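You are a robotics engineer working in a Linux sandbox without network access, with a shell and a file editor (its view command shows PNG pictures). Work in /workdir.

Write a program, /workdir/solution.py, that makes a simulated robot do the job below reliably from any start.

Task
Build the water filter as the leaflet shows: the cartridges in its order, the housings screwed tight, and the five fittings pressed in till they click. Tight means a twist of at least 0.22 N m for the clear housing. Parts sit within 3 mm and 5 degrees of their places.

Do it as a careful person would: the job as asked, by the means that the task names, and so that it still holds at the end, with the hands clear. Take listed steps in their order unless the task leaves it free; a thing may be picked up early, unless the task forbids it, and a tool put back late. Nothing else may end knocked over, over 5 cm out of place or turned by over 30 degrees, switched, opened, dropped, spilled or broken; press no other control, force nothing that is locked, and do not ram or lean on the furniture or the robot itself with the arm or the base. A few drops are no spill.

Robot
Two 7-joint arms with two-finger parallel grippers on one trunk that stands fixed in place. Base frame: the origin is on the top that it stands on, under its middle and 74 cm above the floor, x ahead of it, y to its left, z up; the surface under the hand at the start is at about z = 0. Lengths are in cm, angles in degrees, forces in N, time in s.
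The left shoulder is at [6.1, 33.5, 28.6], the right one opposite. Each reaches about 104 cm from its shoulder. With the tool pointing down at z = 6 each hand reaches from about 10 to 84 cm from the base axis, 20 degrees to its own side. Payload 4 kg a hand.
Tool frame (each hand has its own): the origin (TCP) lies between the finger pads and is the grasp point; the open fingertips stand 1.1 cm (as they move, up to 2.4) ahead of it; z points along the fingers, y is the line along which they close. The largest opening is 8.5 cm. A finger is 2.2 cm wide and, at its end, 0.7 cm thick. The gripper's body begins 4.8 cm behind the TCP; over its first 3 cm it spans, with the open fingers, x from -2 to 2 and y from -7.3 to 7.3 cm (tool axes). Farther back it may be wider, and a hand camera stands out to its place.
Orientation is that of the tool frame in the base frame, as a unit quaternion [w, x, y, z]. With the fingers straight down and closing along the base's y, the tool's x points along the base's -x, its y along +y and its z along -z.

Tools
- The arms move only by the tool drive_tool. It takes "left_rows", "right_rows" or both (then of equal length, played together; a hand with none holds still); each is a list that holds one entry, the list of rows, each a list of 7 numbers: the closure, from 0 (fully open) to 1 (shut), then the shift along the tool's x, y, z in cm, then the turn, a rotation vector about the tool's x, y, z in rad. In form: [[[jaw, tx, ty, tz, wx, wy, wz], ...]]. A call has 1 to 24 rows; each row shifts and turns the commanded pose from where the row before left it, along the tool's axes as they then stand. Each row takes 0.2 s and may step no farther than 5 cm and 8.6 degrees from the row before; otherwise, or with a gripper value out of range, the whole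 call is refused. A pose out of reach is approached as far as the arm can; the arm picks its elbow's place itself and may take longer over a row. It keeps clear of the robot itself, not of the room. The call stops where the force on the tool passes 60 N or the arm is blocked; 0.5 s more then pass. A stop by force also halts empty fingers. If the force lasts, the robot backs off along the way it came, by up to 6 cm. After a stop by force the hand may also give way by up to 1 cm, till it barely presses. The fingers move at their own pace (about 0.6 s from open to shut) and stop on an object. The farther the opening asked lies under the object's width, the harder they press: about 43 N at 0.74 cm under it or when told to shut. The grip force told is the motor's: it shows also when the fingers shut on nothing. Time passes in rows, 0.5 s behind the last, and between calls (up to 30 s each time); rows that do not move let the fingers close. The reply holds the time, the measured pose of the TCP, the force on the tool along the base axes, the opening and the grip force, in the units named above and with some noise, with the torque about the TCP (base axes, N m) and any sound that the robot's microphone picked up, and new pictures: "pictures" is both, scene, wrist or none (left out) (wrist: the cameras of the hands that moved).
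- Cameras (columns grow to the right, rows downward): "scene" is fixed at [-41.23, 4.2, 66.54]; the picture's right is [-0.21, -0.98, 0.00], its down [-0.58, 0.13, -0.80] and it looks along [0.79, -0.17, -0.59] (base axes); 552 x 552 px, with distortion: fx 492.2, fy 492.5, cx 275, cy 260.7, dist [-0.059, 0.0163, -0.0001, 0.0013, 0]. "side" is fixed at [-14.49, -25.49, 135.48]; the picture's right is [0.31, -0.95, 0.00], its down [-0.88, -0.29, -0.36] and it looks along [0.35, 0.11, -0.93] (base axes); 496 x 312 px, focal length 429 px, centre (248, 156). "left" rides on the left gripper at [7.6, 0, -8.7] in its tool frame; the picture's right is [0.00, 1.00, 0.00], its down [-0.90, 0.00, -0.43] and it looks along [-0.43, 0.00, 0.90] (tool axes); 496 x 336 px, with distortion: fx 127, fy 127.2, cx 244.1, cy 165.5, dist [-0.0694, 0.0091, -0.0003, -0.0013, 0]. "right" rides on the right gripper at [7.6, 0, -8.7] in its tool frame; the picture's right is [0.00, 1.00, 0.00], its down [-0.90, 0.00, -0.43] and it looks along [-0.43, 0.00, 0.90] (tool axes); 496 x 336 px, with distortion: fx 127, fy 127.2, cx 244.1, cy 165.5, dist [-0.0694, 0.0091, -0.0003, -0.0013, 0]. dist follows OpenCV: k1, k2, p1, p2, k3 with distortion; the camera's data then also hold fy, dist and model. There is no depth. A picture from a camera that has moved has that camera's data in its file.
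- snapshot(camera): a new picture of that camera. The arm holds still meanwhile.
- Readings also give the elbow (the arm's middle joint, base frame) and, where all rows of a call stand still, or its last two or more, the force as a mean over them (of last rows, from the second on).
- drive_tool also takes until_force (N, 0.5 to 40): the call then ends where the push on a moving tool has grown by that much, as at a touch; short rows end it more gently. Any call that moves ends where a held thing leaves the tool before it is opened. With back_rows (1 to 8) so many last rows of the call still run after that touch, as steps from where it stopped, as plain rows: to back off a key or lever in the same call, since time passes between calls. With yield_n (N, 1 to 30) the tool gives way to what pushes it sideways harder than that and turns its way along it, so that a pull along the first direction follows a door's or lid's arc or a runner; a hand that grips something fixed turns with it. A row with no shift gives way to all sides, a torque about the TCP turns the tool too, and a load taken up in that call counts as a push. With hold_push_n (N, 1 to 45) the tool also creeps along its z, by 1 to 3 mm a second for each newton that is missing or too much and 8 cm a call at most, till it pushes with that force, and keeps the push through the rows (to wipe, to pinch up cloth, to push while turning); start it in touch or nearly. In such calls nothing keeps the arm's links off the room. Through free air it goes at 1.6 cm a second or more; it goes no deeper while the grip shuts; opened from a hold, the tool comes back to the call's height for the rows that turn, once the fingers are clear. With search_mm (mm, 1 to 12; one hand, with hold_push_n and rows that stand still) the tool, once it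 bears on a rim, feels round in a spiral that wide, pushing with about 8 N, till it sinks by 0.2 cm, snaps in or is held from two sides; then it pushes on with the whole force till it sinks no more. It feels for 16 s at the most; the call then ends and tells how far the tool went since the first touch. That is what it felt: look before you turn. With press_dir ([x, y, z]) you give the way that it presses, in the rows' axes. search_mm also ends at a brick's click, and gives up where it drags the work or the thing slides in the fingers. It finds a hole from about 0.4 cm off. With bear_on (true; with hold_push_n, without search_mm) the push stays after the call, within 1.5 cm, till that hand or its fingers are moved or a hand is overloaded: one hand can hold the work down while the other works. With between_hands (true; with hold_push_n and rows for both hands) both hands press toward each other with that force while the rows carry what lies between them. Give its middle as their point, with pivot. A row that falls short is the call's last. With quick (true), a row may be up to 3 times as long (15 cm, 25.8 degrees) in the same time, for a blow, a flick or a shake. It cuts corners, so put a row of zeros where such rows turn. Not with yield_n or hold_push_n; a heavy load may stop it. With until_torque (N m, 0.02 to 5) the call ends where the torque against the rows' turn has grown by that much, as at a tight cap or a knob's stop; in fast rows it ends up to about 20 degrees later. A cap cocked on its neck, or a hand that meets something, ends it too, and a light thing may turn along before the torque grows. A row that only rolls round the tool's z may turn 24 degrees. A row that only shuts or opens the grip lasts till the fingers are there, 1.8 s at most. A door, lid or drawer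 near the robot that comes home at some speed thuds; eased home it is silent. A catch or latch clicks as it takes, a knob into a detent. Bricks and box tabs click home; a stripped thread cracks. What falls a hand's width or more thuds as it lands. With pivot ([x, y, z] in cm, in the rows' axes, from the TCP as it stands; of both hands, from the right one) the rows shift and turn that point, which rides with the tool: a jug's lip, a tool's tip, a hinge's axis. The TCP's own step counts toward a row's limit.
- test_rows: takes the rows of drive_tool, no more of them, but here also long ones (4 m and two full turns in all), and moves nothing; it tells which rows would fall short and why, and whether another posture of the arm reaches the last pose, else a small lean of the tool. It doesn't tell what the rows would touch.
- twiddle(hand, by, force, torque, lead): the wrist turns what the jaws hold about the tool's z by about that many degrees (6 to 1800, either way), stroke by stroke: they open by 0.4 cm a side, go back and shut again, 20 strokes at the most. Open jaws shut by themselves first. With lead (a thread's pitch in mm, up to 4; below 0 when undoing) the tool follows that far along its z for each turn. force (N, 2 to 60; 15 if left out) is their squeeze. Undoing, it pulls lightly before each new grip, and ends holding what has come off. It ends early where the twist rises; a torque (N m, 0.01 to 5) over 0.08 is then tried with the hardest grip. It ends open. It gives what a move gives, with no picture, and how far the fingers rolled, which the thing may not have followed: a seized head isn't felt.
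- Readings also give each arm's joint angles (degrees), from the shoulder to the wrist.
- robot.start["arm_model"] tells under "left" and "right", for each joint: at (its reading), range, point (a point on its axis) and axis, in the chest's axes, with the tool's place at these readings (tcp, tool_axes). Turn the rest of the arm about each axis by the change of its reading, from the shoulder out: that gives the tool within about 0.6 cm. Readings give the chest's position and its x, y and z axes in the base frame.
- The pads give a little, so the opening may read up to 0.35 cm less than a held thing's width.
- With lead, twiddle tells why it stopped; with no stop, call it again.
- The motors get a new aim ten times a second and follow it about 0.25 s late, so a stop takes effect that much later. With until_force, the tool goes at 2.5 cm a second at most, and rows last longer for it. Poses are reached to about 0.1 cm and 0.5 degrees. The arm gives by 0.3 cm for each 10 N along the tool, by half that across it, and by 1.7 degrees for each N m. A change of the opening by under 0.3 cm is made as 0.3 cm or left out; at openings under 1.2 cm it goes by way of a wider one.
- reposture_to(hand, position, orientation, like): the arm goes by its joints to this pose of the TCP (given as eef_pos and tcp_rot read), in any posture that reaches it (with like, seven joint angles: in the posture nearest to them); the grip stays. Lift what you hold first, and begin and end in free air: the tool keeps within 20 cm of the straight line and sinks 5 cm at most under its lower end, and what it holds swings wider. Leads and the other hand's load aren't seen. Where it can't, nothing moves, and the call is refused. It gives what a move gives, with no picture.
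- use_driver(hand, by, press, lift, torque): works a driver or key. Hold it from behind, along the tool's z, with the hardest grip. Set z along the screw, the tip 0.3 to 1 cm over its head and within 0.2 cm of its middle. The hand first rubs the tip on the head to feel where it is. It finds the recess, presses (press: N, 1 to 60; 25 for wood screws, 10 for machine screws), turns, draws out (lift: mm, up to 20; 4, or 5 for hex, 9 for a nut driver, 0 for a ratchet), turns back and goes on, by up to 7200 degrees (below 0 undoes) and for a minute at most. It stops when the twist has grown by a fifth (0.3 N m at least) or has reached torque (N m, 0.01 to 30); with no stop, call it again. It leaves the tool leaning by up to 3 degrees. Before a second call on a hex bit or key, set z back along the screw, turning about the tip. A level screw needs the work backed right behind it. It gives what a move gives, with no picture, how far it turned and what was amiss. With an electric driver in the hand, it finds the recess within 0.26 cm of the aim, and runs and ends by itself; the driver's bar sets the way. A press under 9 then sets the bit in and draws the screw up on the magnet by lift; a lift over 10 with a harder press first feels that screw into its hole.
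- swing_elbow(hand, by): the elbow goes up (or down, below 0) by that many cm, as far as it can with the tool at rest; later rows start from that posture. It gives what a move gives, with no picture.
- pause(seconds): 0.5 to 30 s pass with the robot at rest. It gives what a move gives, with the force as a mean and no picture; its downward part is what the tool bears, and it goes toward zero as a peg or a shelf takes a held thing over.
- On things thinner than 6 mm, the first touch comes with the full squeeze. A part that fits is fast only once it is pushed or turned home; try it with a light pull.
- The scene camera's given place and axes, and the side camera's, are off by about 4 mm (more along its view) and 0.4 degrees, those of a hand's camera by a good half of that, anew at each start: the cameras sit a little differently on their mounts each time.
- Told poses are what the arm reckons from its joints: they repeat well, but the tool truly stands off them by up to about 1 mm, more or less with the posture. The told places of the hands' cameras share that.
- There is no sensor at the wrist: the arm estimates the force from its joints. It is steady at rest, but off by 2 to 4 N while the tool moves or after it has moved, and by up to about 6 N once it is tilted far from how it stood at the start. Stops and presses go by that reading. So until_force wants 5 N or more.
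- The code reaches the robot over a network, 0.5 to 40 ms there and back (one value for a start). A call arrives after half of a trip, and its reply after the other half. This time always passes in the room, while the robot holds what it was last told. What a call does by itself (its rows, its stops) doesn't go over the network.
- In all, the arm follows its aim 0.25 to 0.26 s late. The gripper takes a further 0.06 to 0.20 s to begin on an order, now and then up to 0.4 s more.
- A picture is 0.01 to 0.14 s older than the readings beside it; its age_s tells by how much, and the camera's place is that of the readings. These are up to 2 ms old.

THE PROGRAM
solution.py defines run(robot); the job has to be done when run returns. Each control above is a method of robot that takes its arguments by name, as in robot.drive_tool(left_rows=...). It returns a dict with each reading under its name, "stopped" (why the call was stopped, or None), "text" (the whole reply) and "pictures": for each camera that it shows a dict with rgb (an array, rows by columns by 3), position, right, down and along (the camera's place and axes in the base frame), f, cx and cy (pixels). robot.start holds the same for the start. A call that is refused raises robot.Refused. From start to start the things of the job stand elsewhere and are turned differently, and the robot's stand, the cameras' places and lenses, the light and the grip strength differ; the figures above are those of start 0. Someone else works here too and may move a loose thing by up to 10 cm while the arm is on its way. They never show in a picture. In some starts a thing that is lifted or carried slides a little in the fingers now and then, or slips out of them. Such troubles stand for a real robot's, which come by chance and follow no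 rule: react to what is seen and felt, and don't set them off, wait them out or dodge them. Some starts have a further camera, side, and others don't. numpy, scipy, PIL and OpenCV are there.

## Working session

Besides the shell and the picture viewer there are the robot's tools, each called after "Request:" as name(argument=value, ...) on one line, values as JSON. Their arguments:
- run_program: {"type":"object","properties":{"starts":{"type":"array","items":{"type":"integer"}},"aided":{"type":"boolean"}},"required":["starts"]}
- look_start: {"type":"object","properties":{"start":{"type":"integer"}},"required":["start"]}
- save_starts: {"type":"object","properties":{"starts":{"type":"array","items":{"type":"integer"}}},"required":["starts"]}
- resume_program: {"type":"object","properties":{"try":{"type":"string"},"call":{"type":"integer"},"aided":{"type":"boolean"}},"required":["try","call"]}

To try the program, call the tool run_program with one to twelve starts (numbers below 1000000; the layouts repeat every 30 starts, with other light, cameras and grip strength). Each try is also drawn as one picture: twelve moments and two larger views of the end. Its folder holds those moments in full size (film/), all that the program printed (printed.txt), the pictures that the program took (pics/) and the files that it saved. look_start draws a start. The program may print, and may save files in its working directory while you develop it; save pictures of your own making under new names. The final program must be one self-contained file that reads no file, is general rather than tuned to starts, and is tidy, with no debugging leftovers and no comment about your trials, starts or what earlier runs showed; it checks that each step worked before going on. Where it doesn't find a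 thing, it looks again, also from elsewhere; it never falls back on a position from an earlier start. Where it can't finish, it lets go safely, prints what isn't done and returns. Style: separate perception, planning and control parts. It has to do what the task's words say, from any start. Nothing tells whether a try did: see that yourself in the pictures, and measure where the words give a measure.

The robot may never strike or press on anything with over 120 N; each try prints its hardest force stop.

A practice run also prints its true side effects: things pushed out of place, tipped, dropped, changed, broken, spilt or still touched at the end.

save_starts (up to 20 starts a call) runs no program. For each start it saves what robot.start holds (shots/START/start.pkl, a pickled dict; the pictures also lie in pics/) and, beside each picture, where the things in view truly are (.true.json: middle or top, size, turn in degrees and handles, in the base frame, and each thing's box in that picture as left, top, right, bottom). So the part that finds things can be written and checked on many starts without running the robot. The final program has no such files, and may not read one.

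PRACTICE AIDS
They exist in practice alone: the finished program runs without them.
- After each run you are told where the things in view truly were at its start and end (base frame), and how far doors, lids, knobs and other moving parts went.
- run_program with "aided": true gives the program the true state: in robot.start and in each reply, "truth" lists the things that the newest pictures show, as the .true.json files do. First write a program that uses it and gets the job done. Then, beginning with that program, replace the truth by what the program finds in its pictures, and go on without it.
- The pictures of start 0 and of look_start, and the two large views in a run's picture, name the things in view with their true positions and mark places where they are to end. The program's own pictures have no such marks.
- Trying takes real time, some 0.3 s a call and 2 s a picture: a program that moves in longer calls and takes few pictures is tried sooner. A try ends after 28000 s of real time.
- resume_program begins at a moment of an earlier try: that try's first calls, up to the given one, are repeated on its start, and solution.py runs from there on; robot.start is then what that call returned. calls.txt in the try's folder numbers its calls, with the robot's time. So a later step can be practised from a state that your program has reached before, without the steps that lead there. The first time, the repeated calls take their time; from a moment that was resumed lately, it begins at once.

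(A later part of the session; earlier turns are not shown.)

```bash
cd /workdir/dev; sed -n 276,310p src/j_builder.py; cat src/fg_grips.py
```

```text
            found, met = fit(shape, same, [view], [0.15, 0, 0.6, 0, 0.15, 0], tool[:3, :3], pads, reaches)
            slid, better = (found, met) if met > 1.35 * better + 0.05 else (slid, better)
        change = inverse(tool @ pose(apply(inverse(tool), pads))) @ slid @ inverse(at) @ tool @ pose(apply(inverse(tool), pads))  #DBG
        LOG(f"    in hand {support:.2f} free {better:.2f} change {change[:3, 3]} pitch {np.degrees(to_rotvec(change[:3, :3])[1]):.1f} width {self.rig.opening(hand)}")  #DBG
        pilot.in_hand[hand] = inverse(tool) @ slid

    def insert(self, hand, seat):
        """Measures the seat, lines the held part up over it and lowers it in."""
        rig, pilot, scout, world = self.rig, self.pilot, self.scout, self.world
        thing, fitting = pilot.held[hand], FITS[seat.kind]
        self.clicks_before, self.pressed_along = rig.clicks, np.zeros(3)
        for _ in range(3):
            views = scout.pair(world.pose_of(seat, fitting.entry)[:3, 3], 16, (hand,))
            self.check_grip(hand, views[-1])
            scout.track_manifold(views)
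            if seat.covers:
                self.inspect(seat.covers, views)
            opening = self.carry(hand, seat_stance(world, seat))
            views.append(pilot.view(hand))
            self.check_grip(hand, views[-1])
            if scout.track_manifold(views[-1:]) < 0.6:
                break
        scout.track_manifold(views)
        self.thread_on(hand, seat, scout.mouth(seat, views))
        seat.thing, thing.built, thing.at = thing, True, pilot.held_pose(hand)
        if seat.kind != "housing":
            self.let_go(hand, self.widths[hand], opening)

    def thread_on(self, hand, seat, mouth):
        """Lowers the held part through its seat's mouth to where it is let go."""
        rig, fitting, foot = self.rig, FITS[seat.kind], lambda: self.pilot.held_pose(hand)[:3, 3]
        bottom = fitting.home + 0.3 if seat.kind in PORTS else fitting.release - 0.3
        rig.line(hand, self.squared_up(hand, pose(mouth + (fitting.entry + 1.4) * EZ)))
        for height in (fitting.entry + 0.9, fitting.entry + 0.4):
            self.sink(hand, height, fitting.fingers, 0.5, (mouth - foot()) * [1, 1, 0])
# ======================================================================================
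# Planning: grips and moves
# ======================================================================================

MOST_TILT, AWKWARD = 63 * DEG, 24.0
LIFT, HOVER, SPREAD = 4.5, 2.0, 2.2


@dataclass
class Grips:
    """Tool poses in a part's frame and their costs, by grip and by azimuth round the part.

    For each grip also the width between the pads and the opening with which the fingers come and go.
    """
    tools: np.ndarray
    costs: np.ndarray
    widths: np.ndarray
    openings: np.ndarray

    def __getitem__(self, index):
        return Grips(*(values[index] for values in vars(self).values()))

    def __add__(self, more):
        return Grips(*map(np.concatenate, zip(vars(self).values(), vars(more).values())))


@dataclass
class Stance:
    """A pose of a part, the height that fingertips must stay above, and how far it rises to be clear.

    With some slack the fingers may brush what stands next to it.
    """
    at: np.ndarray
    floor: float
    rise: float = LIFT
    tilt: float = MOST_TILT
    faces: int = 0
    slack: float = 0.0


@dataclass
class Move:
    """Ways in which one hand can take a part, best first. Without a stop-over the part goes to its seat."""
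    hand: str
    tools: np.ndarray
    costs: np.ndarray
    widths: np.ndarray
    openings: np.ndarray
    stopover: Stance = None


def pitched(pitches):
    return about(EY, pitches) @ DOWN


def all_round(tips, rotation, costs, widths, openings, count=24):
    """Grips from the places of the fingertips and the tool's rotation, repeated round the part's axis."""
    tools = pose(tips - tip_reach(widths)[:, None] * rotation[..., 2], rotation)
    tools = spun(np.arange(count) * 2 * np.pi / count) @ tools[:, None]
    return Grips(tools, np.tile(costs[:, None], count), widths, openings)


def on_edge(point, pitches):
    """Places of the fingertips' middle that put their lowest edge on a point."""
    return point + (PAD_HALF_WIDTH * np.sign(pitches))[:, None] * pitched(pitches)[..., 0]


def end_grips(length, count):
    """Grips from end to end, with which a lying part can be got out of a corner."""
    sides, depths = grid((-90 * DEG, 90 * DEG), (0.3, 0.6))
    rotation, widths = about(EX, sides) @ DOWN, np.full(4, length)
    return all_round(length / 2 * EZ + depths[:, None] * rotation[..., 2], rotation, 12 - depths, widths,
                     widths + SPREAD, count)


def fitting_round(kind, grips):
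    """The grips, without those in which the hand would meet the part anywhere but with its pads."""
    part = [Drums(BULKS[kind], np.eye(4))]
    count = None if kind == "tap" else 1
    for width in np.unique(grips.widths):
        body = np.concatenate([finger_balls(width + 0.6)]
                              + [hand_balls(width + SPREAD) + [0, 0, -back, 0.15] for back in (0, 3)])
        alike = np.flatnonzero(grips.widths == width)
        for batch in np.array_split(alike, len(alike) // 40 + 1):
            room = gaps(part, moved(grips.tools[batch, :count], body), 0.1, False).min(-1)
            grips.costs[batch] += np.where(room > 0, 0, np.inf)
    return grips[np.isfinite(grips.costs).any(1)]


@lru_cache(None)
def grips_of(kind):
    """All grips across a part's axis in which a stretch of one of its drums lies well on the pads."""
    if kind == "seal":
        pitches = np.arange(-3, 4) * 12 * DEG
        tips = on_edge(np.array([0, 2.64, 0.04]), pitches) - np.outer(np.sign(pitches), 0.5 * DOWN[0])
        return all_round(tips, pitched(pitches), 8 * np.abs(pitches), np.full(7, 0.65), np.full(7, SPREAD))
    shape = BULKS[kind]
    top = shape.hull[:, 2].max()
    pitches, heights, depths = grid(np.arange(-10, 11) * 15 * DEG, np.arange(0.1, top, max(0.12, top / 36)),
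                                    (-0.3, -0.15, 0, 0.12, 0.25, 0.45, 0.7, 1.1, 1.8))
    rotation = pitched(pitches)
    tips = heights[:, None] * EZ + depths[:, None] * rotation[..., 2]
    finger = apply(pose(tips, rotation), balls(np.linspace(-1.2, 1.2, 13), [0], np.arange(-4.1, 0.15, 0.2), 0)[:, :3])
    half = np.sqrt(np.maximum(shape.girth(finger[..., 2]) ** 2 - finger[..., 0] ** 2, 0)).max(1)
    axis = np.arange(0.025, top, 0.05)
    x, _, z = np.moveaxis(apply(inverse(pose(tips, rotation)), np.outer(axis, EZ)), -1, 0)
    bite = np.minimum(PAD_HALF_WIDTH - np.abs(x), np.minimum(-z, z + PAD_LENGTH))
    contact = (bite > 0.05) & (shape.girth(axis) > np.maximum(half[:, None] - 0.01, 0))
    hold, bite = np.clip(0.05 * contact.sum(1), 0.01, 2.4), (bite * contact).max(1)
    lever = np.abs(contact @ axis / np.maximum(contact.sum(1), 1) - top / 2) * np.abs(np.sin(pitches))
    costs = 2.5 / hold + 3 * np.maximum(0.8 - bite, 0) + 0.4 * lever + 0.2 * depths
    widths = 2 * (shape.girth(axis) * contact).max(1)
    good = (hold > 0.45) & (bite > 0.25) & ((kind != "housing") | (widths < 4) | (np.abs(pitches) > 25 * DEG))
    count = 10 if kind == "knob" else 24
    grips = all_round(tips[good], rotation[good], costs[good], widths[good], widths[good] + SPREAD, count)
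    if kind == "knob":
        flat_or_corner = np.outer(grips.widths > 2.5, np.resize([1, -1], count))
        grips.tools = grips.tools @ pose(0.15 * flat_or_corner[..., None] * EY)
    if kind in PORTS and kind != "tap":
        grips += end_grips(top, count)
    return fitting_round(kind, grips)


@lru_cache(None)
def presses_of(kind):
    """Tool poses that put the fingertips where a part is pressed: on its top, its ring or its shoulder."""
    height, opening = {"seal": (0.5, 5.15), "tap": (3.6, 1.3)}.get(kind, (SHAPES[kind].hull[:, 2].max(), 0.0))
    pitches = np.array([-55, -45, -35, 35, 45, 55] if kind == "tap" else [-36, -24, -12, 0, 12, 24, 36]) * DEG
    openings = np.full(len(pitches), opening)
    grips = all_round(on_edge(height * EZ, pitches), pitched(pitches), 4 * np.abs(pitches), openings, openings)
    if kind == "tap":
        raised = moved(shifted(grips.tools, 0.4 * EZ), hand_balls(opening))
        grips.costs[gaps([Drums(SHAPES[kind], np.eye(4))], raised, 0.5, False).min(-1) < 0.2] = np.inf
    return grips


def pokes():
    """Tool poses that put the shut fingertips on one side of a seal, just outside its socket."""
    rolls, flips = grid(np.array([0, -12, 12, -24, 24]) * DEG, (0, np.pi))
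    rotation, shut = about(EX, rolls) @ DOWN @ about(EZ, flips), np.zeros(len(flips))
    tips = (2.52 + PAD_HALF_WIDTH) * EX + np.outer(0.7 * np.abs(np.sin(rolls)), EZ)
    return all_round(tips, rotation, shut, shut, shut, 1)


def spout_grips():
    """Grips from above on the bend of the tap's spout."""
    pitches, flips = grid(np.arange(-2, 3) * 20 * DEG, (0, np.pi))
    rotation, widths = pitched(pitches) @ about(EZ, flips), np.full(len(flips), 2 * SPOUT.radius[0])
    return all_round(SPOUT.a[2] + 1.4 * rotation[..., 2], rotation, np.abs(pitches), widths, widths + 3.4, 1)


def fingertips():
    """Tool poses that put the shut fingertips on a point."""
    pitches, shut = np.array([-55, -40, -20, 0, 20, 40, 55]) * DEG, np.zeros(7)
    return all_round(on_edge(np.zeros(3), pitches), pitched(pitches), 6 * np.abs(pitches), shut, shut, 12)


def way_out(tools, widths):
    """The tool drawn back along its fingers till they are clear of the part."""
    return tools @ pose(np.multiply.outer(-4.0 - widths / 2, EZ))


def rough_costs(grips, stance):
    """What each grip costs on a part in this stance, as far as its tilt and its fingertips' height tell."""
    tools = stance.at @ grips.tools
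    x, y, z, height = np.moveaxis(tools[..., 2, :], -1, 0)
    tilt = np.arccos(np.clip(-z, -1, 1))
    spare = (height + z * tip_reach(grips.widths)[:, None] - PAD_HALF_WIDTH * np.abs(x)
             - (grips.openings[:, None] / 2 + 0.7) * np.abs(y) - stance.floor)
    costs = grips.costs / 2 + 2.5 * tilt ** 2 + 10 * np.abs(y) + 4 * np.maximum(0.25 - spare, 0)
    return np.where((tilt < stance.tilt) & (spare > 0), costs, np.inf)


def stance_costs(arm, solids, grips, stance):
    """What each grip costs an arm on a part in this stance; infinite where the hand can't come, stand and go."""
    costs = rough_costs(grips, stance)
    tools = stance.at @ grips.tools
    stops = np.stack([tools, shifted(tools, stance.rise * EZ), way_out(tools, grips.widths[:, None])], 2)
    own = solids + [Balls(arm.column, 0.5)]
    fingers = len(finger_balls(0))
    for opening in np.unique(grips.openings):
        live = np.isfinite(costs) & (grips.openings == opening)[:, None]
        body = moved(stops[live], hand_balls(opening))
        near = gaps(own, body[..., :fingers, :], 1.0, False).min((1, 2), initial=1)
        far = gaps(own, body[..., fingers:, :], 2.0).min((1, 2), initial=2)
        closeness = 2 * (1 - near) + 6 * np.maximum(0.5 - near, 0) + 14 * np.maximum(-near, 0) + 1.5 * (2 - far)
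        costs[live] += np.where((near > 0.05 - stance.slack) & (far > 0.5 - stance.slack / 4), closeness, np.inf)
    live = np.isfinite(costs)
    costs[live] += reach_cost(arm, solids, stops[live]).max(1, initial=0)
    return costs


def facing_cost(faces, angle):
    miss = np.abs(wrap(faces * angle)) / max(faces, 1)
    return 5 * (miss > 2 * DEG) + 3 * miss


def shortlist(grips, source, target):
    """For each pitch, width and azimuth the best grip and one elsewhere on the part, each also with less spread."""
    rough = rough_costs(grips, source) + rough_costs(grips, target).min(1, keepdims=True)
    family = np.unique(np.c_[grips.tools[:, 0, :3, 2], grips.widths].round(2), axis=0, return_inverse=True)[1].ravel()
    places, chosen = grips.tools[:, 0, :3, 3], set()
    for kin in (np.flatnonzero(family == f) for f in range(family.max() + 1)):
        costs = rough[kin]
        for _ in range(2):
            best = costs.argmin(0)
            chosen |= set(kin[best[np.isfinite(costs.min(0))]])
            costs = np.where(cdist(places[kin], places[kin[best]]) > 0.8, costs, np.inf)
    grips = grips[np.tile(np.array(sorted(chosen), int), 2)]
    grips.openings[len(chosen):] -= 1.3
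    grips.costs[len(chosen):] += 2.5
    return grips


def best_move(arms, solids, grips, source, target):
    """The cheapest way to take a part from one stance to another in one grip, or None."""
    grips, best = shortlist(grips, source, target), None
    count = grips.costs.shape[1]
    turns = facing_cost(target.faces, np.subtract.outer(np.arange(count), np.arange(count)) * 2 * np.pi / count)
    for hand, arm in arms.items():
        near = solids + [Balls(a.column, 0.5) for a in arms.values() if a is not arm]
        costs = stance_costs(arm, near, grips, source)
        live = np.isfinite(costs).any(1)
        costs[live] += (stance_costs(arm, near, grips[live], target)[:, None] + turns).min(2, initial=np.inf)
        g, a = np.unravel_index(np.argsort(costs, None)[:min(20, np.isfinite(costs).sum())], costs.shape)
        if len(g) and (best is None or costs[g[0], a[0]] < best.costs[0]):
            best = Move(hand, grips.tools[g, a], costs[g, a], grips.widths[g], grips.openings[g])
    return best


def free_spots(world, solids, arms, near, size, count):
    """Places on the bench with room round them that these arms reach with ease."""
    cells = box_points(BENCH_LOW + 7, BENCH_HIGH - 7, 2.5)
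    points = apply(world.room, np.c_[cells, np.zeros(len(cells))])
    room = np.min([gaps(solids, np.c_[points + z * EZ, np.zeros(len(points))], 16, False) for z in (1, 8)], 0)
    room = np.minimum(room, gaps(world.walls(), np.c_[points, np.full(len(points), 9)], 16, False)) - size / 2
    costs = 0.7 * np.maximum(9 - room, 0) + 0.02 * norm(points - near) + np.where(room > 2.5, 0, np.inf)
    for arm in arms:
        costs += 0.4 * np.maximum(np.abs(norm((points - arm.shoulder)[:, :2]) - 46) - 8, 0) + 2 * arm.backward(points)
    spots = []
    while len(spots) < count and np.isfinite(costs.min()):
        spots.append(points[costs.argmin()])
        costs[norm(points - spots[-1]) < 9] = np.inf
    return spots


def rests_on_the_way(kind):
    """The ways in which a part can be set down, the safer and handier one first."""
    if kind in (*STANDING, "housing"):
        return [UPRIGHT, LYING]
    if kind == "tap":
        return RESTS[kind][:1]
    natural = next(rest for rest in RESTS[kind] if rest != UPRIGHT)
    return [natural, UPRIGHT] + [LYING] * (natural != LYING)


def stopovers(world, solids, arms, thing, rest, count=3):
    """Stances on the bench for these arms. A lying part has its top toward one side of the first arm."""
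    size = np.ptp(thing.shape.hull, axis=0)
    drop = 0.3 * (size[2] < 5 and thing.kind not in STANDING)
    for spot in free_spots(world, solids, arms, thing.centre, size[0] if rest == UPRIGHT else size[2], count):
        for yaw in [0] if rest == UPRIGHT else heading(arms[0].shoulder - spot) + np.array([50, -50, 110, -110]) * DEG:
            yield Stance(pose(spot + drop * EZ, about(EZ, yaw)) @ rest_pose(thing.kind, rest), floor_for(thing.kind, 0))


def floor_for(kind, level):
    return level if kind == "seal" else level + 0.1


def stance_of(world, thing):
    """How a part stands now, with the rim or port that it may be standing on."""
    low, fitting = max(apply(thing.at, thing.shape.hull)[:, 2].min(), 0), FITS[thing.kind]
    places = np.array([PORTS[thing.kind]] if thing.kind in PORTS else SOCKETS)
    if norm(places - apply(inverse(world.manifold), thing.centre)[:2]).min() < 2.5 and lean(thing.at) < 20 * DEG:
        floor = max(floor_for(thing.kind, low), fitting.fingers)
        return Stance(thing.at, floor, max(LIFT, fitting.entry + HOVER - low))
    return Stance(thing.at, floor_for(thing.kind, low))


def seat_stance(world, seat):
    fitting = FITS[seat.kind]
    return Stance(world.pose_of(seat, fitting.release), fitting.fingers, fitting.entry + HOVER - fitting.release,
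                  DEG if seat.kind == "housing" else MOST_TILT, FACES.get(seat.kind, 0))


def plan_move(arms, world, thing, seat, direct_only=False):
    """A move to the seat, or else to a stop-over. Fingers may brush other things only where nothing else works."""
    solids, grips, target = world.solids(without=[thing]), grips_of(thing.kind), seat_stance(world, seat)
    moves = []
    for slack in (0.0, 0.6, 1.2):
        source = replace(stance_of(world, thing), slack=slack)
        move = best_move(arms, solids, grips, source, target)
        if move and move.costs[0] < AWKWARD:
            return move
        if direct_only:
            return None
        moves += filter(None, (move, move_to_stopover(arms, world, thing, source, target)))
        if any(move.costs[0] < 2.2 * AWKWARD for move in moves):
            break
    return min(moves, key=lambda move: move.costs[0], default=None)


def move_to_stopover(arms, world, thing, source, target):
    """The best move to a stance from which the seat can be reached, if need be by way of an upright stance."""
    solids, grips = world.solids(without=[thing]), grips_of(thing.kind)
    around = solids + [Balls(arm.column) for arm in arms.values()]
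    takers, bringers = ([arms[move.hand]] if move else []
                        for move in (best_move(arms, solids, grips, stance, stance) for stance in (source, target)))
    teams = [takers] if takers == bringers else [bringers + takers, takers]
    goals, offers = [(0.0, target)], []
    for rest in rests_on_the_way(thing.kind) if takers else []:
        onward = []
        for stance in (s for team in teams for s in stopovers(world, around, team, thing, rest)):
            first = best_move(arms, solids, grips, source, stance)
            if first or rest == UPRIGHT:
                seconds = ((cost, best_move(arms, solids, grips, stance, goal)) for cost, goal in goals)
                onward.append((next((cost + move.costs[0] for cost, move in seconds if move), 99), stance))
            if first and norm(stance.at - source.at).max() > 1:
                offers.append(replace(first, costs=first.costs + onward[-1][0], stopover=stance))
            if sum(offer.costs[0] < 2 * AWKWARD for offer in offers) > (1 if rest == UPRIGHT else 3):
                break
        if any(offer.costs[0] < AWKWARD + 4 for offer in offers):
            break
        goals += sorted(onward, key=lambda goal: goal[0])[:1]
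    return min(offers, key=lambda offer: offer.costs[0], default=None)


def strokes(solids, thing):
    """Where fingertips on top of a low part begin and end a stroke that draws it into the open; the best first."""
    shape, ways = BULKS[thing.kind], direction(np.arange(12) * 30 * DEG)
    hull = apply(thing.at, shape.hull)
    passed = hull + 0.5 * EZ + np.multiply.outer([0, 1, 2, 4], ways)[:, :, None]
    room = gaps(solids, np.concatenate([passed, np.zeros_like(passed[..., :1])], -1), 3.0, bench=False)
    free = room.min((0, 2)) > min(room[0].min(), 0.4) - 0.2
    tops = hull.reshape(len(shape.a), -1, 3)[shape.radius > shape.radius.max() - 0.01]
    tops = tops.mean(1) * [1, 1, 0] + np.outer(tops[..., 2].max(1), EZ)
    for k in np.argsort(-room[2:].mean((0, 2)))[:6] if np.ptp(hull[:, 2]) < 6.5 else ():
        for top in sorted(tops, key=lambda top: -top @ ways[k])[:3] if free[k] else ():
            yield top - 0.3 * ways[k], top + 3.0 * ways[k]
```

```bash
cd /workdir/dev; ./lg 038_start55 160 232 m | cut -c1-170 | head -100; cat src/f_world.py | sed -n 1,179p
```

```text
#161 pause r n0 {'seconds': 0.5} t251 p[39.94,-33.55,17.08] F[-0.5,0.3,0.8] w8.52
SEAT 2 the seal of socket 3 call 161 t 251 cpu 1
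#162 l n2 t252 p[23.82,3.14,16.89] F[0.7,1.5,0.8] w0.0
#163 l n1 t253 p[20.85,3.17,16.71] F[1.9,1.3,1.3] w0.0
#164 view 0 left
#165 l n4 t254 p[16.43,-3.17,15.05] F[-0.1,1.7,1.6] w0.0
#166 view 1 left
manifold support 0.70 moved [-0.03 -0.01] 0.02
#167 l n5 t258 p[18.72,2.19,8.87] F[-0.6,0.4,1.4] w2.2
#168 view 2 left
locate seal score 0.58 newest 0.52 lean 0 at [23.4 8.19 3.05] moved [0.01 -0.07 0. ]
#169 l n10 t261 p[25.96,7.52,9.73] F[-0.2,1.0,0.3] w2.2
#170 view 3 left
leaning 0.74 lean 1
locate seal score 0.56 newest 0.56 lean 0 at [23.38 8.13 3.05] moved [-0.02 -0.07 0. ]
take seal left cost 8.9 pitch 0 width 0.65 open 2.2 via None
#171 l n1 t262 p[25.88,7.47,9.41] F[-0.5,0.3,0.5] w2.2
#172 l n6 {uf8.0} t264 p[25.95,7.46,6.4] F[-0.1,0.0,1.0] w2.2
#173 l n5 {uf8.0} t266 p[25.97,7.36,6.02] F[-0.6,-0.3,1.5] w2.2 !r5 touch; the commanded pose now lies on the row's line,as far along as the tool got
#174 l n1 t266 p[25.91,7.64,9.75] F[-0.7,0.3,-0.3] w2.2
PRINT the seal of socket 3: the fingers met something
#175 l n7 t269 p[49.47,13.17,22.0] F[-0.3,1.1,0.7] w2.2
#176 r n9 t272 p[25.05,-1.88,21.83] F[-0.4,-0.9,0.4] w2.24
#177 r n9 t275 p[20.51,0.92,10.18] F[-0.8,-0.2,1.3] w2.24
#178 r n1 t276 p[20.41,1.0,8.82] F[0.6,-0.8,1.0] w2.24
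#179 view 4 right
locate seal score 0.82 newest 0.74 lean 0 at [23.52 8.25 3.05] moved [0.14 0.13 0. ]
#180 r n6 t278 p[26.13,7.57,9.61] F[-0.9,-1.1,1.4] w2.24
#181 view 5 right
leaning 0.77 lean 1
locate seal score 0.78 newest 0.69 lean 0 at [23.49 8.24 3.05] moved [-0.03 -0.01 0. ]
take seal right cost 8.9 pitch 0 width 0.65 open 2.2 via None
#182 r n1 t279 p[26.02,7.54,9.33] F[-1.3,-0.1,1.6] w2.24
#183 r n6 {uf8.0} t281 p[26.05,7.5,6.49] F[0.1,0.0,1.5] w2.24
#184 r n5 {uf8.0} t282 p[26.06,7.56,5.99] F[-0.4,-0.5,2.1] w2.24 !r5 touch; the commanded pose now lies on the row's line,as far along as the tool got
#185 r n1 t283 p[26.09,7.59,9.59] F[-0.1,-0.3,-0.1] w2.24
PRINT the seal of socket 3: the fingers met something
#186 l n19 t288 p[14.22,80.77,22.02] F[-0.2,1.4,-0.3] w2.2
#187 r n4 t289 p[17.41,5.94,10.16] F[-0.3,-0.8,0.8] w2.24
#188 view 6 right
#189 r n9 t292 p[21.38,2.58,9.2] F[-1.0,-0.8,-0.9] w2.24
#190 r n3 t293 p[20.73,1.09,8.86] F[-0.8,-1.2,0.0] w2.24
#191 view 7 right
leaning 0.71 lean 0
locate seal score 0.60 newest 0.56 lean 0 at [23.44 8.23 3.05] moved [-0.05 -0.01 0. ]
#192 r n5 t295 p[25.92,9.63,16.77] F[-1.7,-2.5,-0.7] w2.24
#193 view 8 right
#194 r n5 t296 p[13.86,9.97,15.08] F[0.0,-0.1,0.9] w2.24
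#195 view 9 right
manifold support 0.77 moved [-0.08 -0. ] 0.10
PRINT the seal of socket 3: no grip is free
#196 r n9 t301 p[42.18,-16.67,24.24] F[-0.9,0.2,0.1] w2.24
#197 l n21 t306 p[21.11,10.23,11.86] F[-2.3,0.9,1.5] w2.2
#198 view 10 left
locate seal score 0.61 newest 0.55 lean 0 at [23.4 8.02 3.05] moved [-0.02 -0.18 0. ]
#199 l n8 t309 p[25.28,5.19,9.43] F[0.2,0.5,-0.1] w2.2
#200 view 11 left
leaning 0.68 lean 1
locate seal score 0.59 newest 0.56 lean 0 at [23.41 8.07 3.05] moved [0.01 0.05 0. ]
take seal left cost 13.2 pitch 24 width 0.65 open 2.2 via None
#201 l n1 t310 p[25.38,5.34,9.17] F[0.7,-0.1,0.0] w2.2
#202 l n6 {uf8.0} t313 p[25.78,6.38,6.62] F[0.5,0.4,0.0] w2.2
#203 l n5 {uf8.0} t314 p[25.77,6.61,6.12] F[1.7,-1.1,-0.1] w2.2 !r5 touch; the commanded pose now lies on the row's line,as far along as the tool got
#204 l n1 t315 p[25.22,5.22,9.49] F[0.9,1.3,-0.3] w2.2
PRINT the seal of socket 3: the fingers met something
#205 l n13 t318 p[52.73,45.82,18.72] F[0.1,0.0,-0.7] w2.2
#206 l n12 t322 p[14.07,80.79,21.88] F[-1.1,0.6,-0.1] w2.2
#207 r n10 t325 p[17.29,5.89,10.09] F[-0.2,-0.3,0.2] w2.24
#208 view 12 right
locate seal score 0.73 newest 0.66 lean 0 at [23.5 8.2 3.05] moved [0.09 0.13 0. ]
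#209 r n4 t326 p[26.22,10.44,9.47] F[-0.6,-1.0,0.3] w2.24
#210 view 13 right
leaning 0.73 lean 1
locate seal score 0.72 newest 0.65 lean 0 at [23.48 8.19 3.05] moved [-0.02 -0.01 0. ]
take seal right cost 13.2 pitch 24 width 0.65 open 2.2 via None
#211 r n1 t327 p[26.11,10.26,9.32] F[0.1,-0.6,0.9] w2.24
#212 r n6 {uf8.0} t329 p[26.06,9.24,6.58] F[-0.7,0.4,1.8] w2.24
#213 r n5 {uf8.0} t330 p[26.22,8.66,5.59] F[1.8,1.5,0.8] w2.24
#214 r n5 {uf5} t332 p[26.25,8.64,5.47] F[2.0,1.1,1.5] w2.24 !r5 touch; the commanded pose now lies on the row's line,as far along as the tool got
#215 r n1 t333 p[26.15,8.6,5.45] F[-0.4,0.2,0.8] w0.48
grasp width 0.48 of 0.65 error [-0.05 0.03 0.1 ] force [-0.4 0.2 0.8] grip 53.2
#216 r n4 t334 p[26.14,8.6,10.01] F[-0.5,-0.6,-0.2] w0.48
#217 r n5 t336 p[34.28,-1.45,10.6] F[-0.7,-0.8,-0.1] w0.48
#218 view 14 right
#219 r n4 t338 p[25.29,-3.83,10.58] F[0.2,-0.6,0.0] w0.48
#220 view 15 right
in hand 0.41 free 0.41 change [-0. 0. 0.] pitch 0.0 width 0.48
manifold support 0.77 moved [0. 0.07] 0.06
#221 r n8 t340 p[30.74,2.34,9.43] F[-0.9,-1.2,-0.2] w0.48
#222 view 16 right
in hand 0.31 free 0.31 change [0. 0. 0.] pitch 0.0 width 0.48
manifold support 0.73 moved [0.02 -0. ] 0.07
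manifold support 0.75 moved [-0.01 0. ] -0.05
mouth support 0.87 off axis [-0.03 -0.01] singles [0.02 0.01]0.90 [-0.02 -0.01]0.92 [0.01 -0.02]0.78
#223 r n1 t341 p[30.78,2.19,8.9] F[-1.0,-1.0,0.3] w0.48
#224 r n2 {uf7.0} t342 p[30.76,2.29,8.34] F[-0.7,-1.2,0.4] w0.48
#225 r n1 {uf7.0} t343 p[30.79,2.28,7.87] F[-0.6,-1.2,0.9] w0.48
lined up [0.02 0.01 5.23] lean 0.4
#226 r n5 {uf7.0} t344 p[30.8,2.27,7.21] F[-0.6,-1.4,1.2] w0.48
entered False [0.03 -0. 4.57] force [-0.6 -1.4 1.2]
# ======================================================================================
# Planning: the things on the bench
# ======================================================================================

# The score from which a part counts as seen. A collar has no colour, so that stray edges suit it more easily.
SURE = {**dict.fromkeys(KIT, 0.22), "collar": 0.38}


@dataclass(eq=False)
class Thing:
    kind: str
    at: np.ndarray
    built: bool = False
    eyes: list = field(default_factory=list)
    tries: int = 0

    @property
    def shape(self):
        return SHAPES[self.kind]

    @property
    def centre(self):
        return apply(self.at, self.shape.middle)

    def solid(self, margin=0.0):
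        return Drums(BULKS[self.kind], self.at, margin)


@dataclass(eq=False)
class Seat:
    """A place on the manifold, the kind of part that belongs there, and the part once it is in.

    A housing's seat covers that of a collar, which has to be there still when the housing goes on.
    """
    kind: str
    place: tuple
    name: str
    thing: Thing = None
    done: bool = False
    covers: "Seat" = None


class Chances:
    """Where an opening may lie round its measured place, given the spots at which it was missed."""

    def __init__(self, centre):
        spots = box_points((-0.45, -0.45), (0.45, 0.45), 0.03)
        self.centre, self.spots = centre, centre + np.c_[spots, np.zeros(len(spots))]
        self.odds = np.exp(-norm(spots) / 0.11)
        self.near = np.exp(-(cdist(spots, spots) / 0.06) ** 2 / 2)

    def rule_out(self, point):
        self.odds *= 1 - 0.7 * np.exp(-(norm((self.spots - point)[:, :2]) / 0.045) ** 2 / 2)

    def likeliest(self):
        return self.spots[(self.near @ self.odds).argmax()]


def seats_in_order(cartridges):
    """The leaflet's steps, for its order of the cartridges."""
    layers = (["seal"] * 3, ["tube"] * 3, cartridges, ["collar"] * 3, ["housing"] * 3)
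    names = {name: f"{name} cartridge" for name in CARTRIDGES}
    seats = [Seat(kind, SOCKETS[i], f"the {names.get(kind, kind)} of socket {i + 1}")
             for layer in layers for i, kind in enumerate(layer)]
    for housing, collar in zip(seats[-3:], seats[-6:]):
        housing.covers = collar
    return seats + [Seat(kind, PORTS[kind], f"the {kind}") for kind in ("plug", "gauge", "connector", "tap", "knob")]


class World:
    """Where everything is, as far as the pictures have shown."""

    def __init__(self, manifold, posts):
        self.manifold, self.room, self.posts = manifold, manifold, posts
        self.leaflet, self.racks, self.things, self.surveyed = manifold @ LEAFLET_USUAL, {}, [], False

    def loose(self, kind=None):
        return [thing for thing in self.things if not thing.built and kind in (None, thing.kind)]

    def missing(self, kind):
        return KIT[kind] - sum(thing.kind == kind for thing in self.things)

    def pose_of(self, seat, height):
        return self.manifold @ pose((*seat.place, height))

    def spin_of(self, thing):
        """How a part is turned about the vertical, against the manifold."""
        return heading((inverse(self.manifold) @ thing.at)[:3, 0])

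    def assembly(self):
        """The manifold with the parts built onto it, as one shape."""
        back = inverse(self.manifold)
        return Shape(sum((placed(thing.shape.drums, back @ thing.at) for thing in self.things
                          if thing.built and thing.kind != "seal"), MANIFOLD.drums))

    def move_manifold(self, at):
        for thing in self.things:
            if thing.built:
                thing.at = at @ inverse(self.manifold) @ thing.at
        self.manifold = at

    def walls(self):
        return [Block(self.room, (-200, WALL_BACK, -1), (200, 200, 200)),
                Block(self.room, (WALL_RIGHT, -200, -1), (200, 200, 200))]

    def solids(self, without=()):
        half = LEAFLET_WIDTH / 2
        solids = [*self.walls(),
                  Block(self.leaflet @ LEAFLET_LEAN, (-half, 0, 0), (half, 25, LEAFLET_HEIGHT),
                        0.6 if self.surveyed else 4.5),
                  Balls(MAST_FOOT, 0.3), Balls(MAST_POLE, 1.0),
                  Block(self.manifold, PLATE_LOW, PLATE_HIGH), Drums(MANIFOLD, self.manifold)]
        for name, at in self.racks.items():
            size = RACKS[name] + (0.3, 0.3, 0)
            solids.append(Block(at, size * (-0.5, -0.5, 0), size * (0.5, 0.5, 1) - 0.2 * (name == "seal") * EZ))
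            solids += [Drums(PEGS, at)] * (name == "tube")
        return solids + [thing.solid() for thing in self.things if thing not in without]

    def plan_of(self, views, centre=None, radius=None):
        """The pictures laid flat over the whole bench or round a point."""
        if centre is not None:
            return Plan(views, centre[:2] - radius - 8, centre[:2] + radius + 8, 0.3 if radius < 8 else 0.4)
        corners = apply(self.room, np.c_[np.stack(grid(*zip(BENCH_LOW, BENCH_HIGH)), -1), np.zeros(4)])
        return Plan(views, corners.min(0)[:2], corners.max(0)[:2], 0.5)

    def open_bench(self, plan):
        half = LEAFLET_WIDTH / 2
        return (plan.within(self.room, BENCH_LOW, BENCH_HIGH) & ~plan.within(self.manifold, PLATE_LOW, PLATE_HIGH)
                & ~plan.within(self.leaflet, (-half, 0), (half, 40)))

    def in_reach(self, plan, arms):
        """The cells of the open bench on which a hand could take a part."""
        apart = np.min([norm((plan.points - arm.shoulder)[..., :2]) for arm in arms.values()], 0)
        return self.open_bench(plan) & (apart > 8) & (apart < 72) & (norm(plan.points) > 8) & (plan.points[..., 0] > 0)

    def floors(self, plan, kind, without=(), anywhere=False):
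        """The heights at which a part may rest, with the free cells and the ways of resting for each."""
        points = plan.points.reshape(-1, 3)
        free = gaps([self.posts], np.c_[points + EZ, np.zeros(len(points))], 1.0, bench=False) > -0.5
        for thing in self.things:
            if thing not in without:
                level = np.c_[points[:, :2], np.full(len(points), thing.centre[2]), np.zeros(len(points))]
                free &= gaps([thing.solid()], level, 1.0, bench=False) > 0.5
                free &= norm(points[:, :2] - thing.centre[:2]) > (3.2 if thing.kind == "seal" else 0)
        free = free.reshape(plan.points.shape[:2])
        bench, floors = self.open_bench(plan) & free, []
        for name, at in self.racks.items():
            top = plan.within(at, -RACKS[name] / 2, RACKS[name] / 2)
            bench &= ~plan.within(at, -RACKS[name] / 2 + 1, RACKS[name] / 2 - 1) | (kind == "tap")
            if name == kind or anywhere:
                floors.append((float(RACKS[name][2]), top & free, RESTS[kind] if anywhere else [UPRIGHT]))
        if anywhere:
            plate = plan.within(self.manifold, PLATE_LOW, PLATE_HIGH) & free
            for port in PORTS.values():
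                plate &= norm(plan.points - apply(self.manifold, (*port, 0))) > 1.5
            floors.append((PLATE_TOP, plate, RESTS[kind]))
        return floors + [(0.0, bench, [UPRIGHT] if kind in STANDING and not anywhere else RESTS[kind])]

    def has_room_for(self, thing):
        return self.posts.distance(apply(thing.at, thing.shape.hull)).min() > -1.0 and all(
            norm(thing.centre - known.centre) > (2.6 if known.kind == thing.kind or not known.built else 1.0)
            and known.solid().distance(thing.centre[None])[0] > 0 for known in self.things)

    def take_stock(self, plan, anywhere=False):
        """Adds the parts of the kit that the plan shows and that aren't known yet. Gives the doubtful finds."""
        doubtful = []
        for kind in KIT:
            missing = self.missing(kind)
            tries = missing + (24 if kind in ("collar", "white") else 6)
            found = search(kind, plan, self.floors(plan, kind, (), anywhere), tries) if missing else []
            for at, score in found:
                thing = Thing(kind, at)
                if missing and self.has_room_for(thing):
                    missing -= 1
                    if score > SURE[kind]:
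                        self.things.append(thing)
                    else:
                        doubtful.append(thing)
        return doubtful
```

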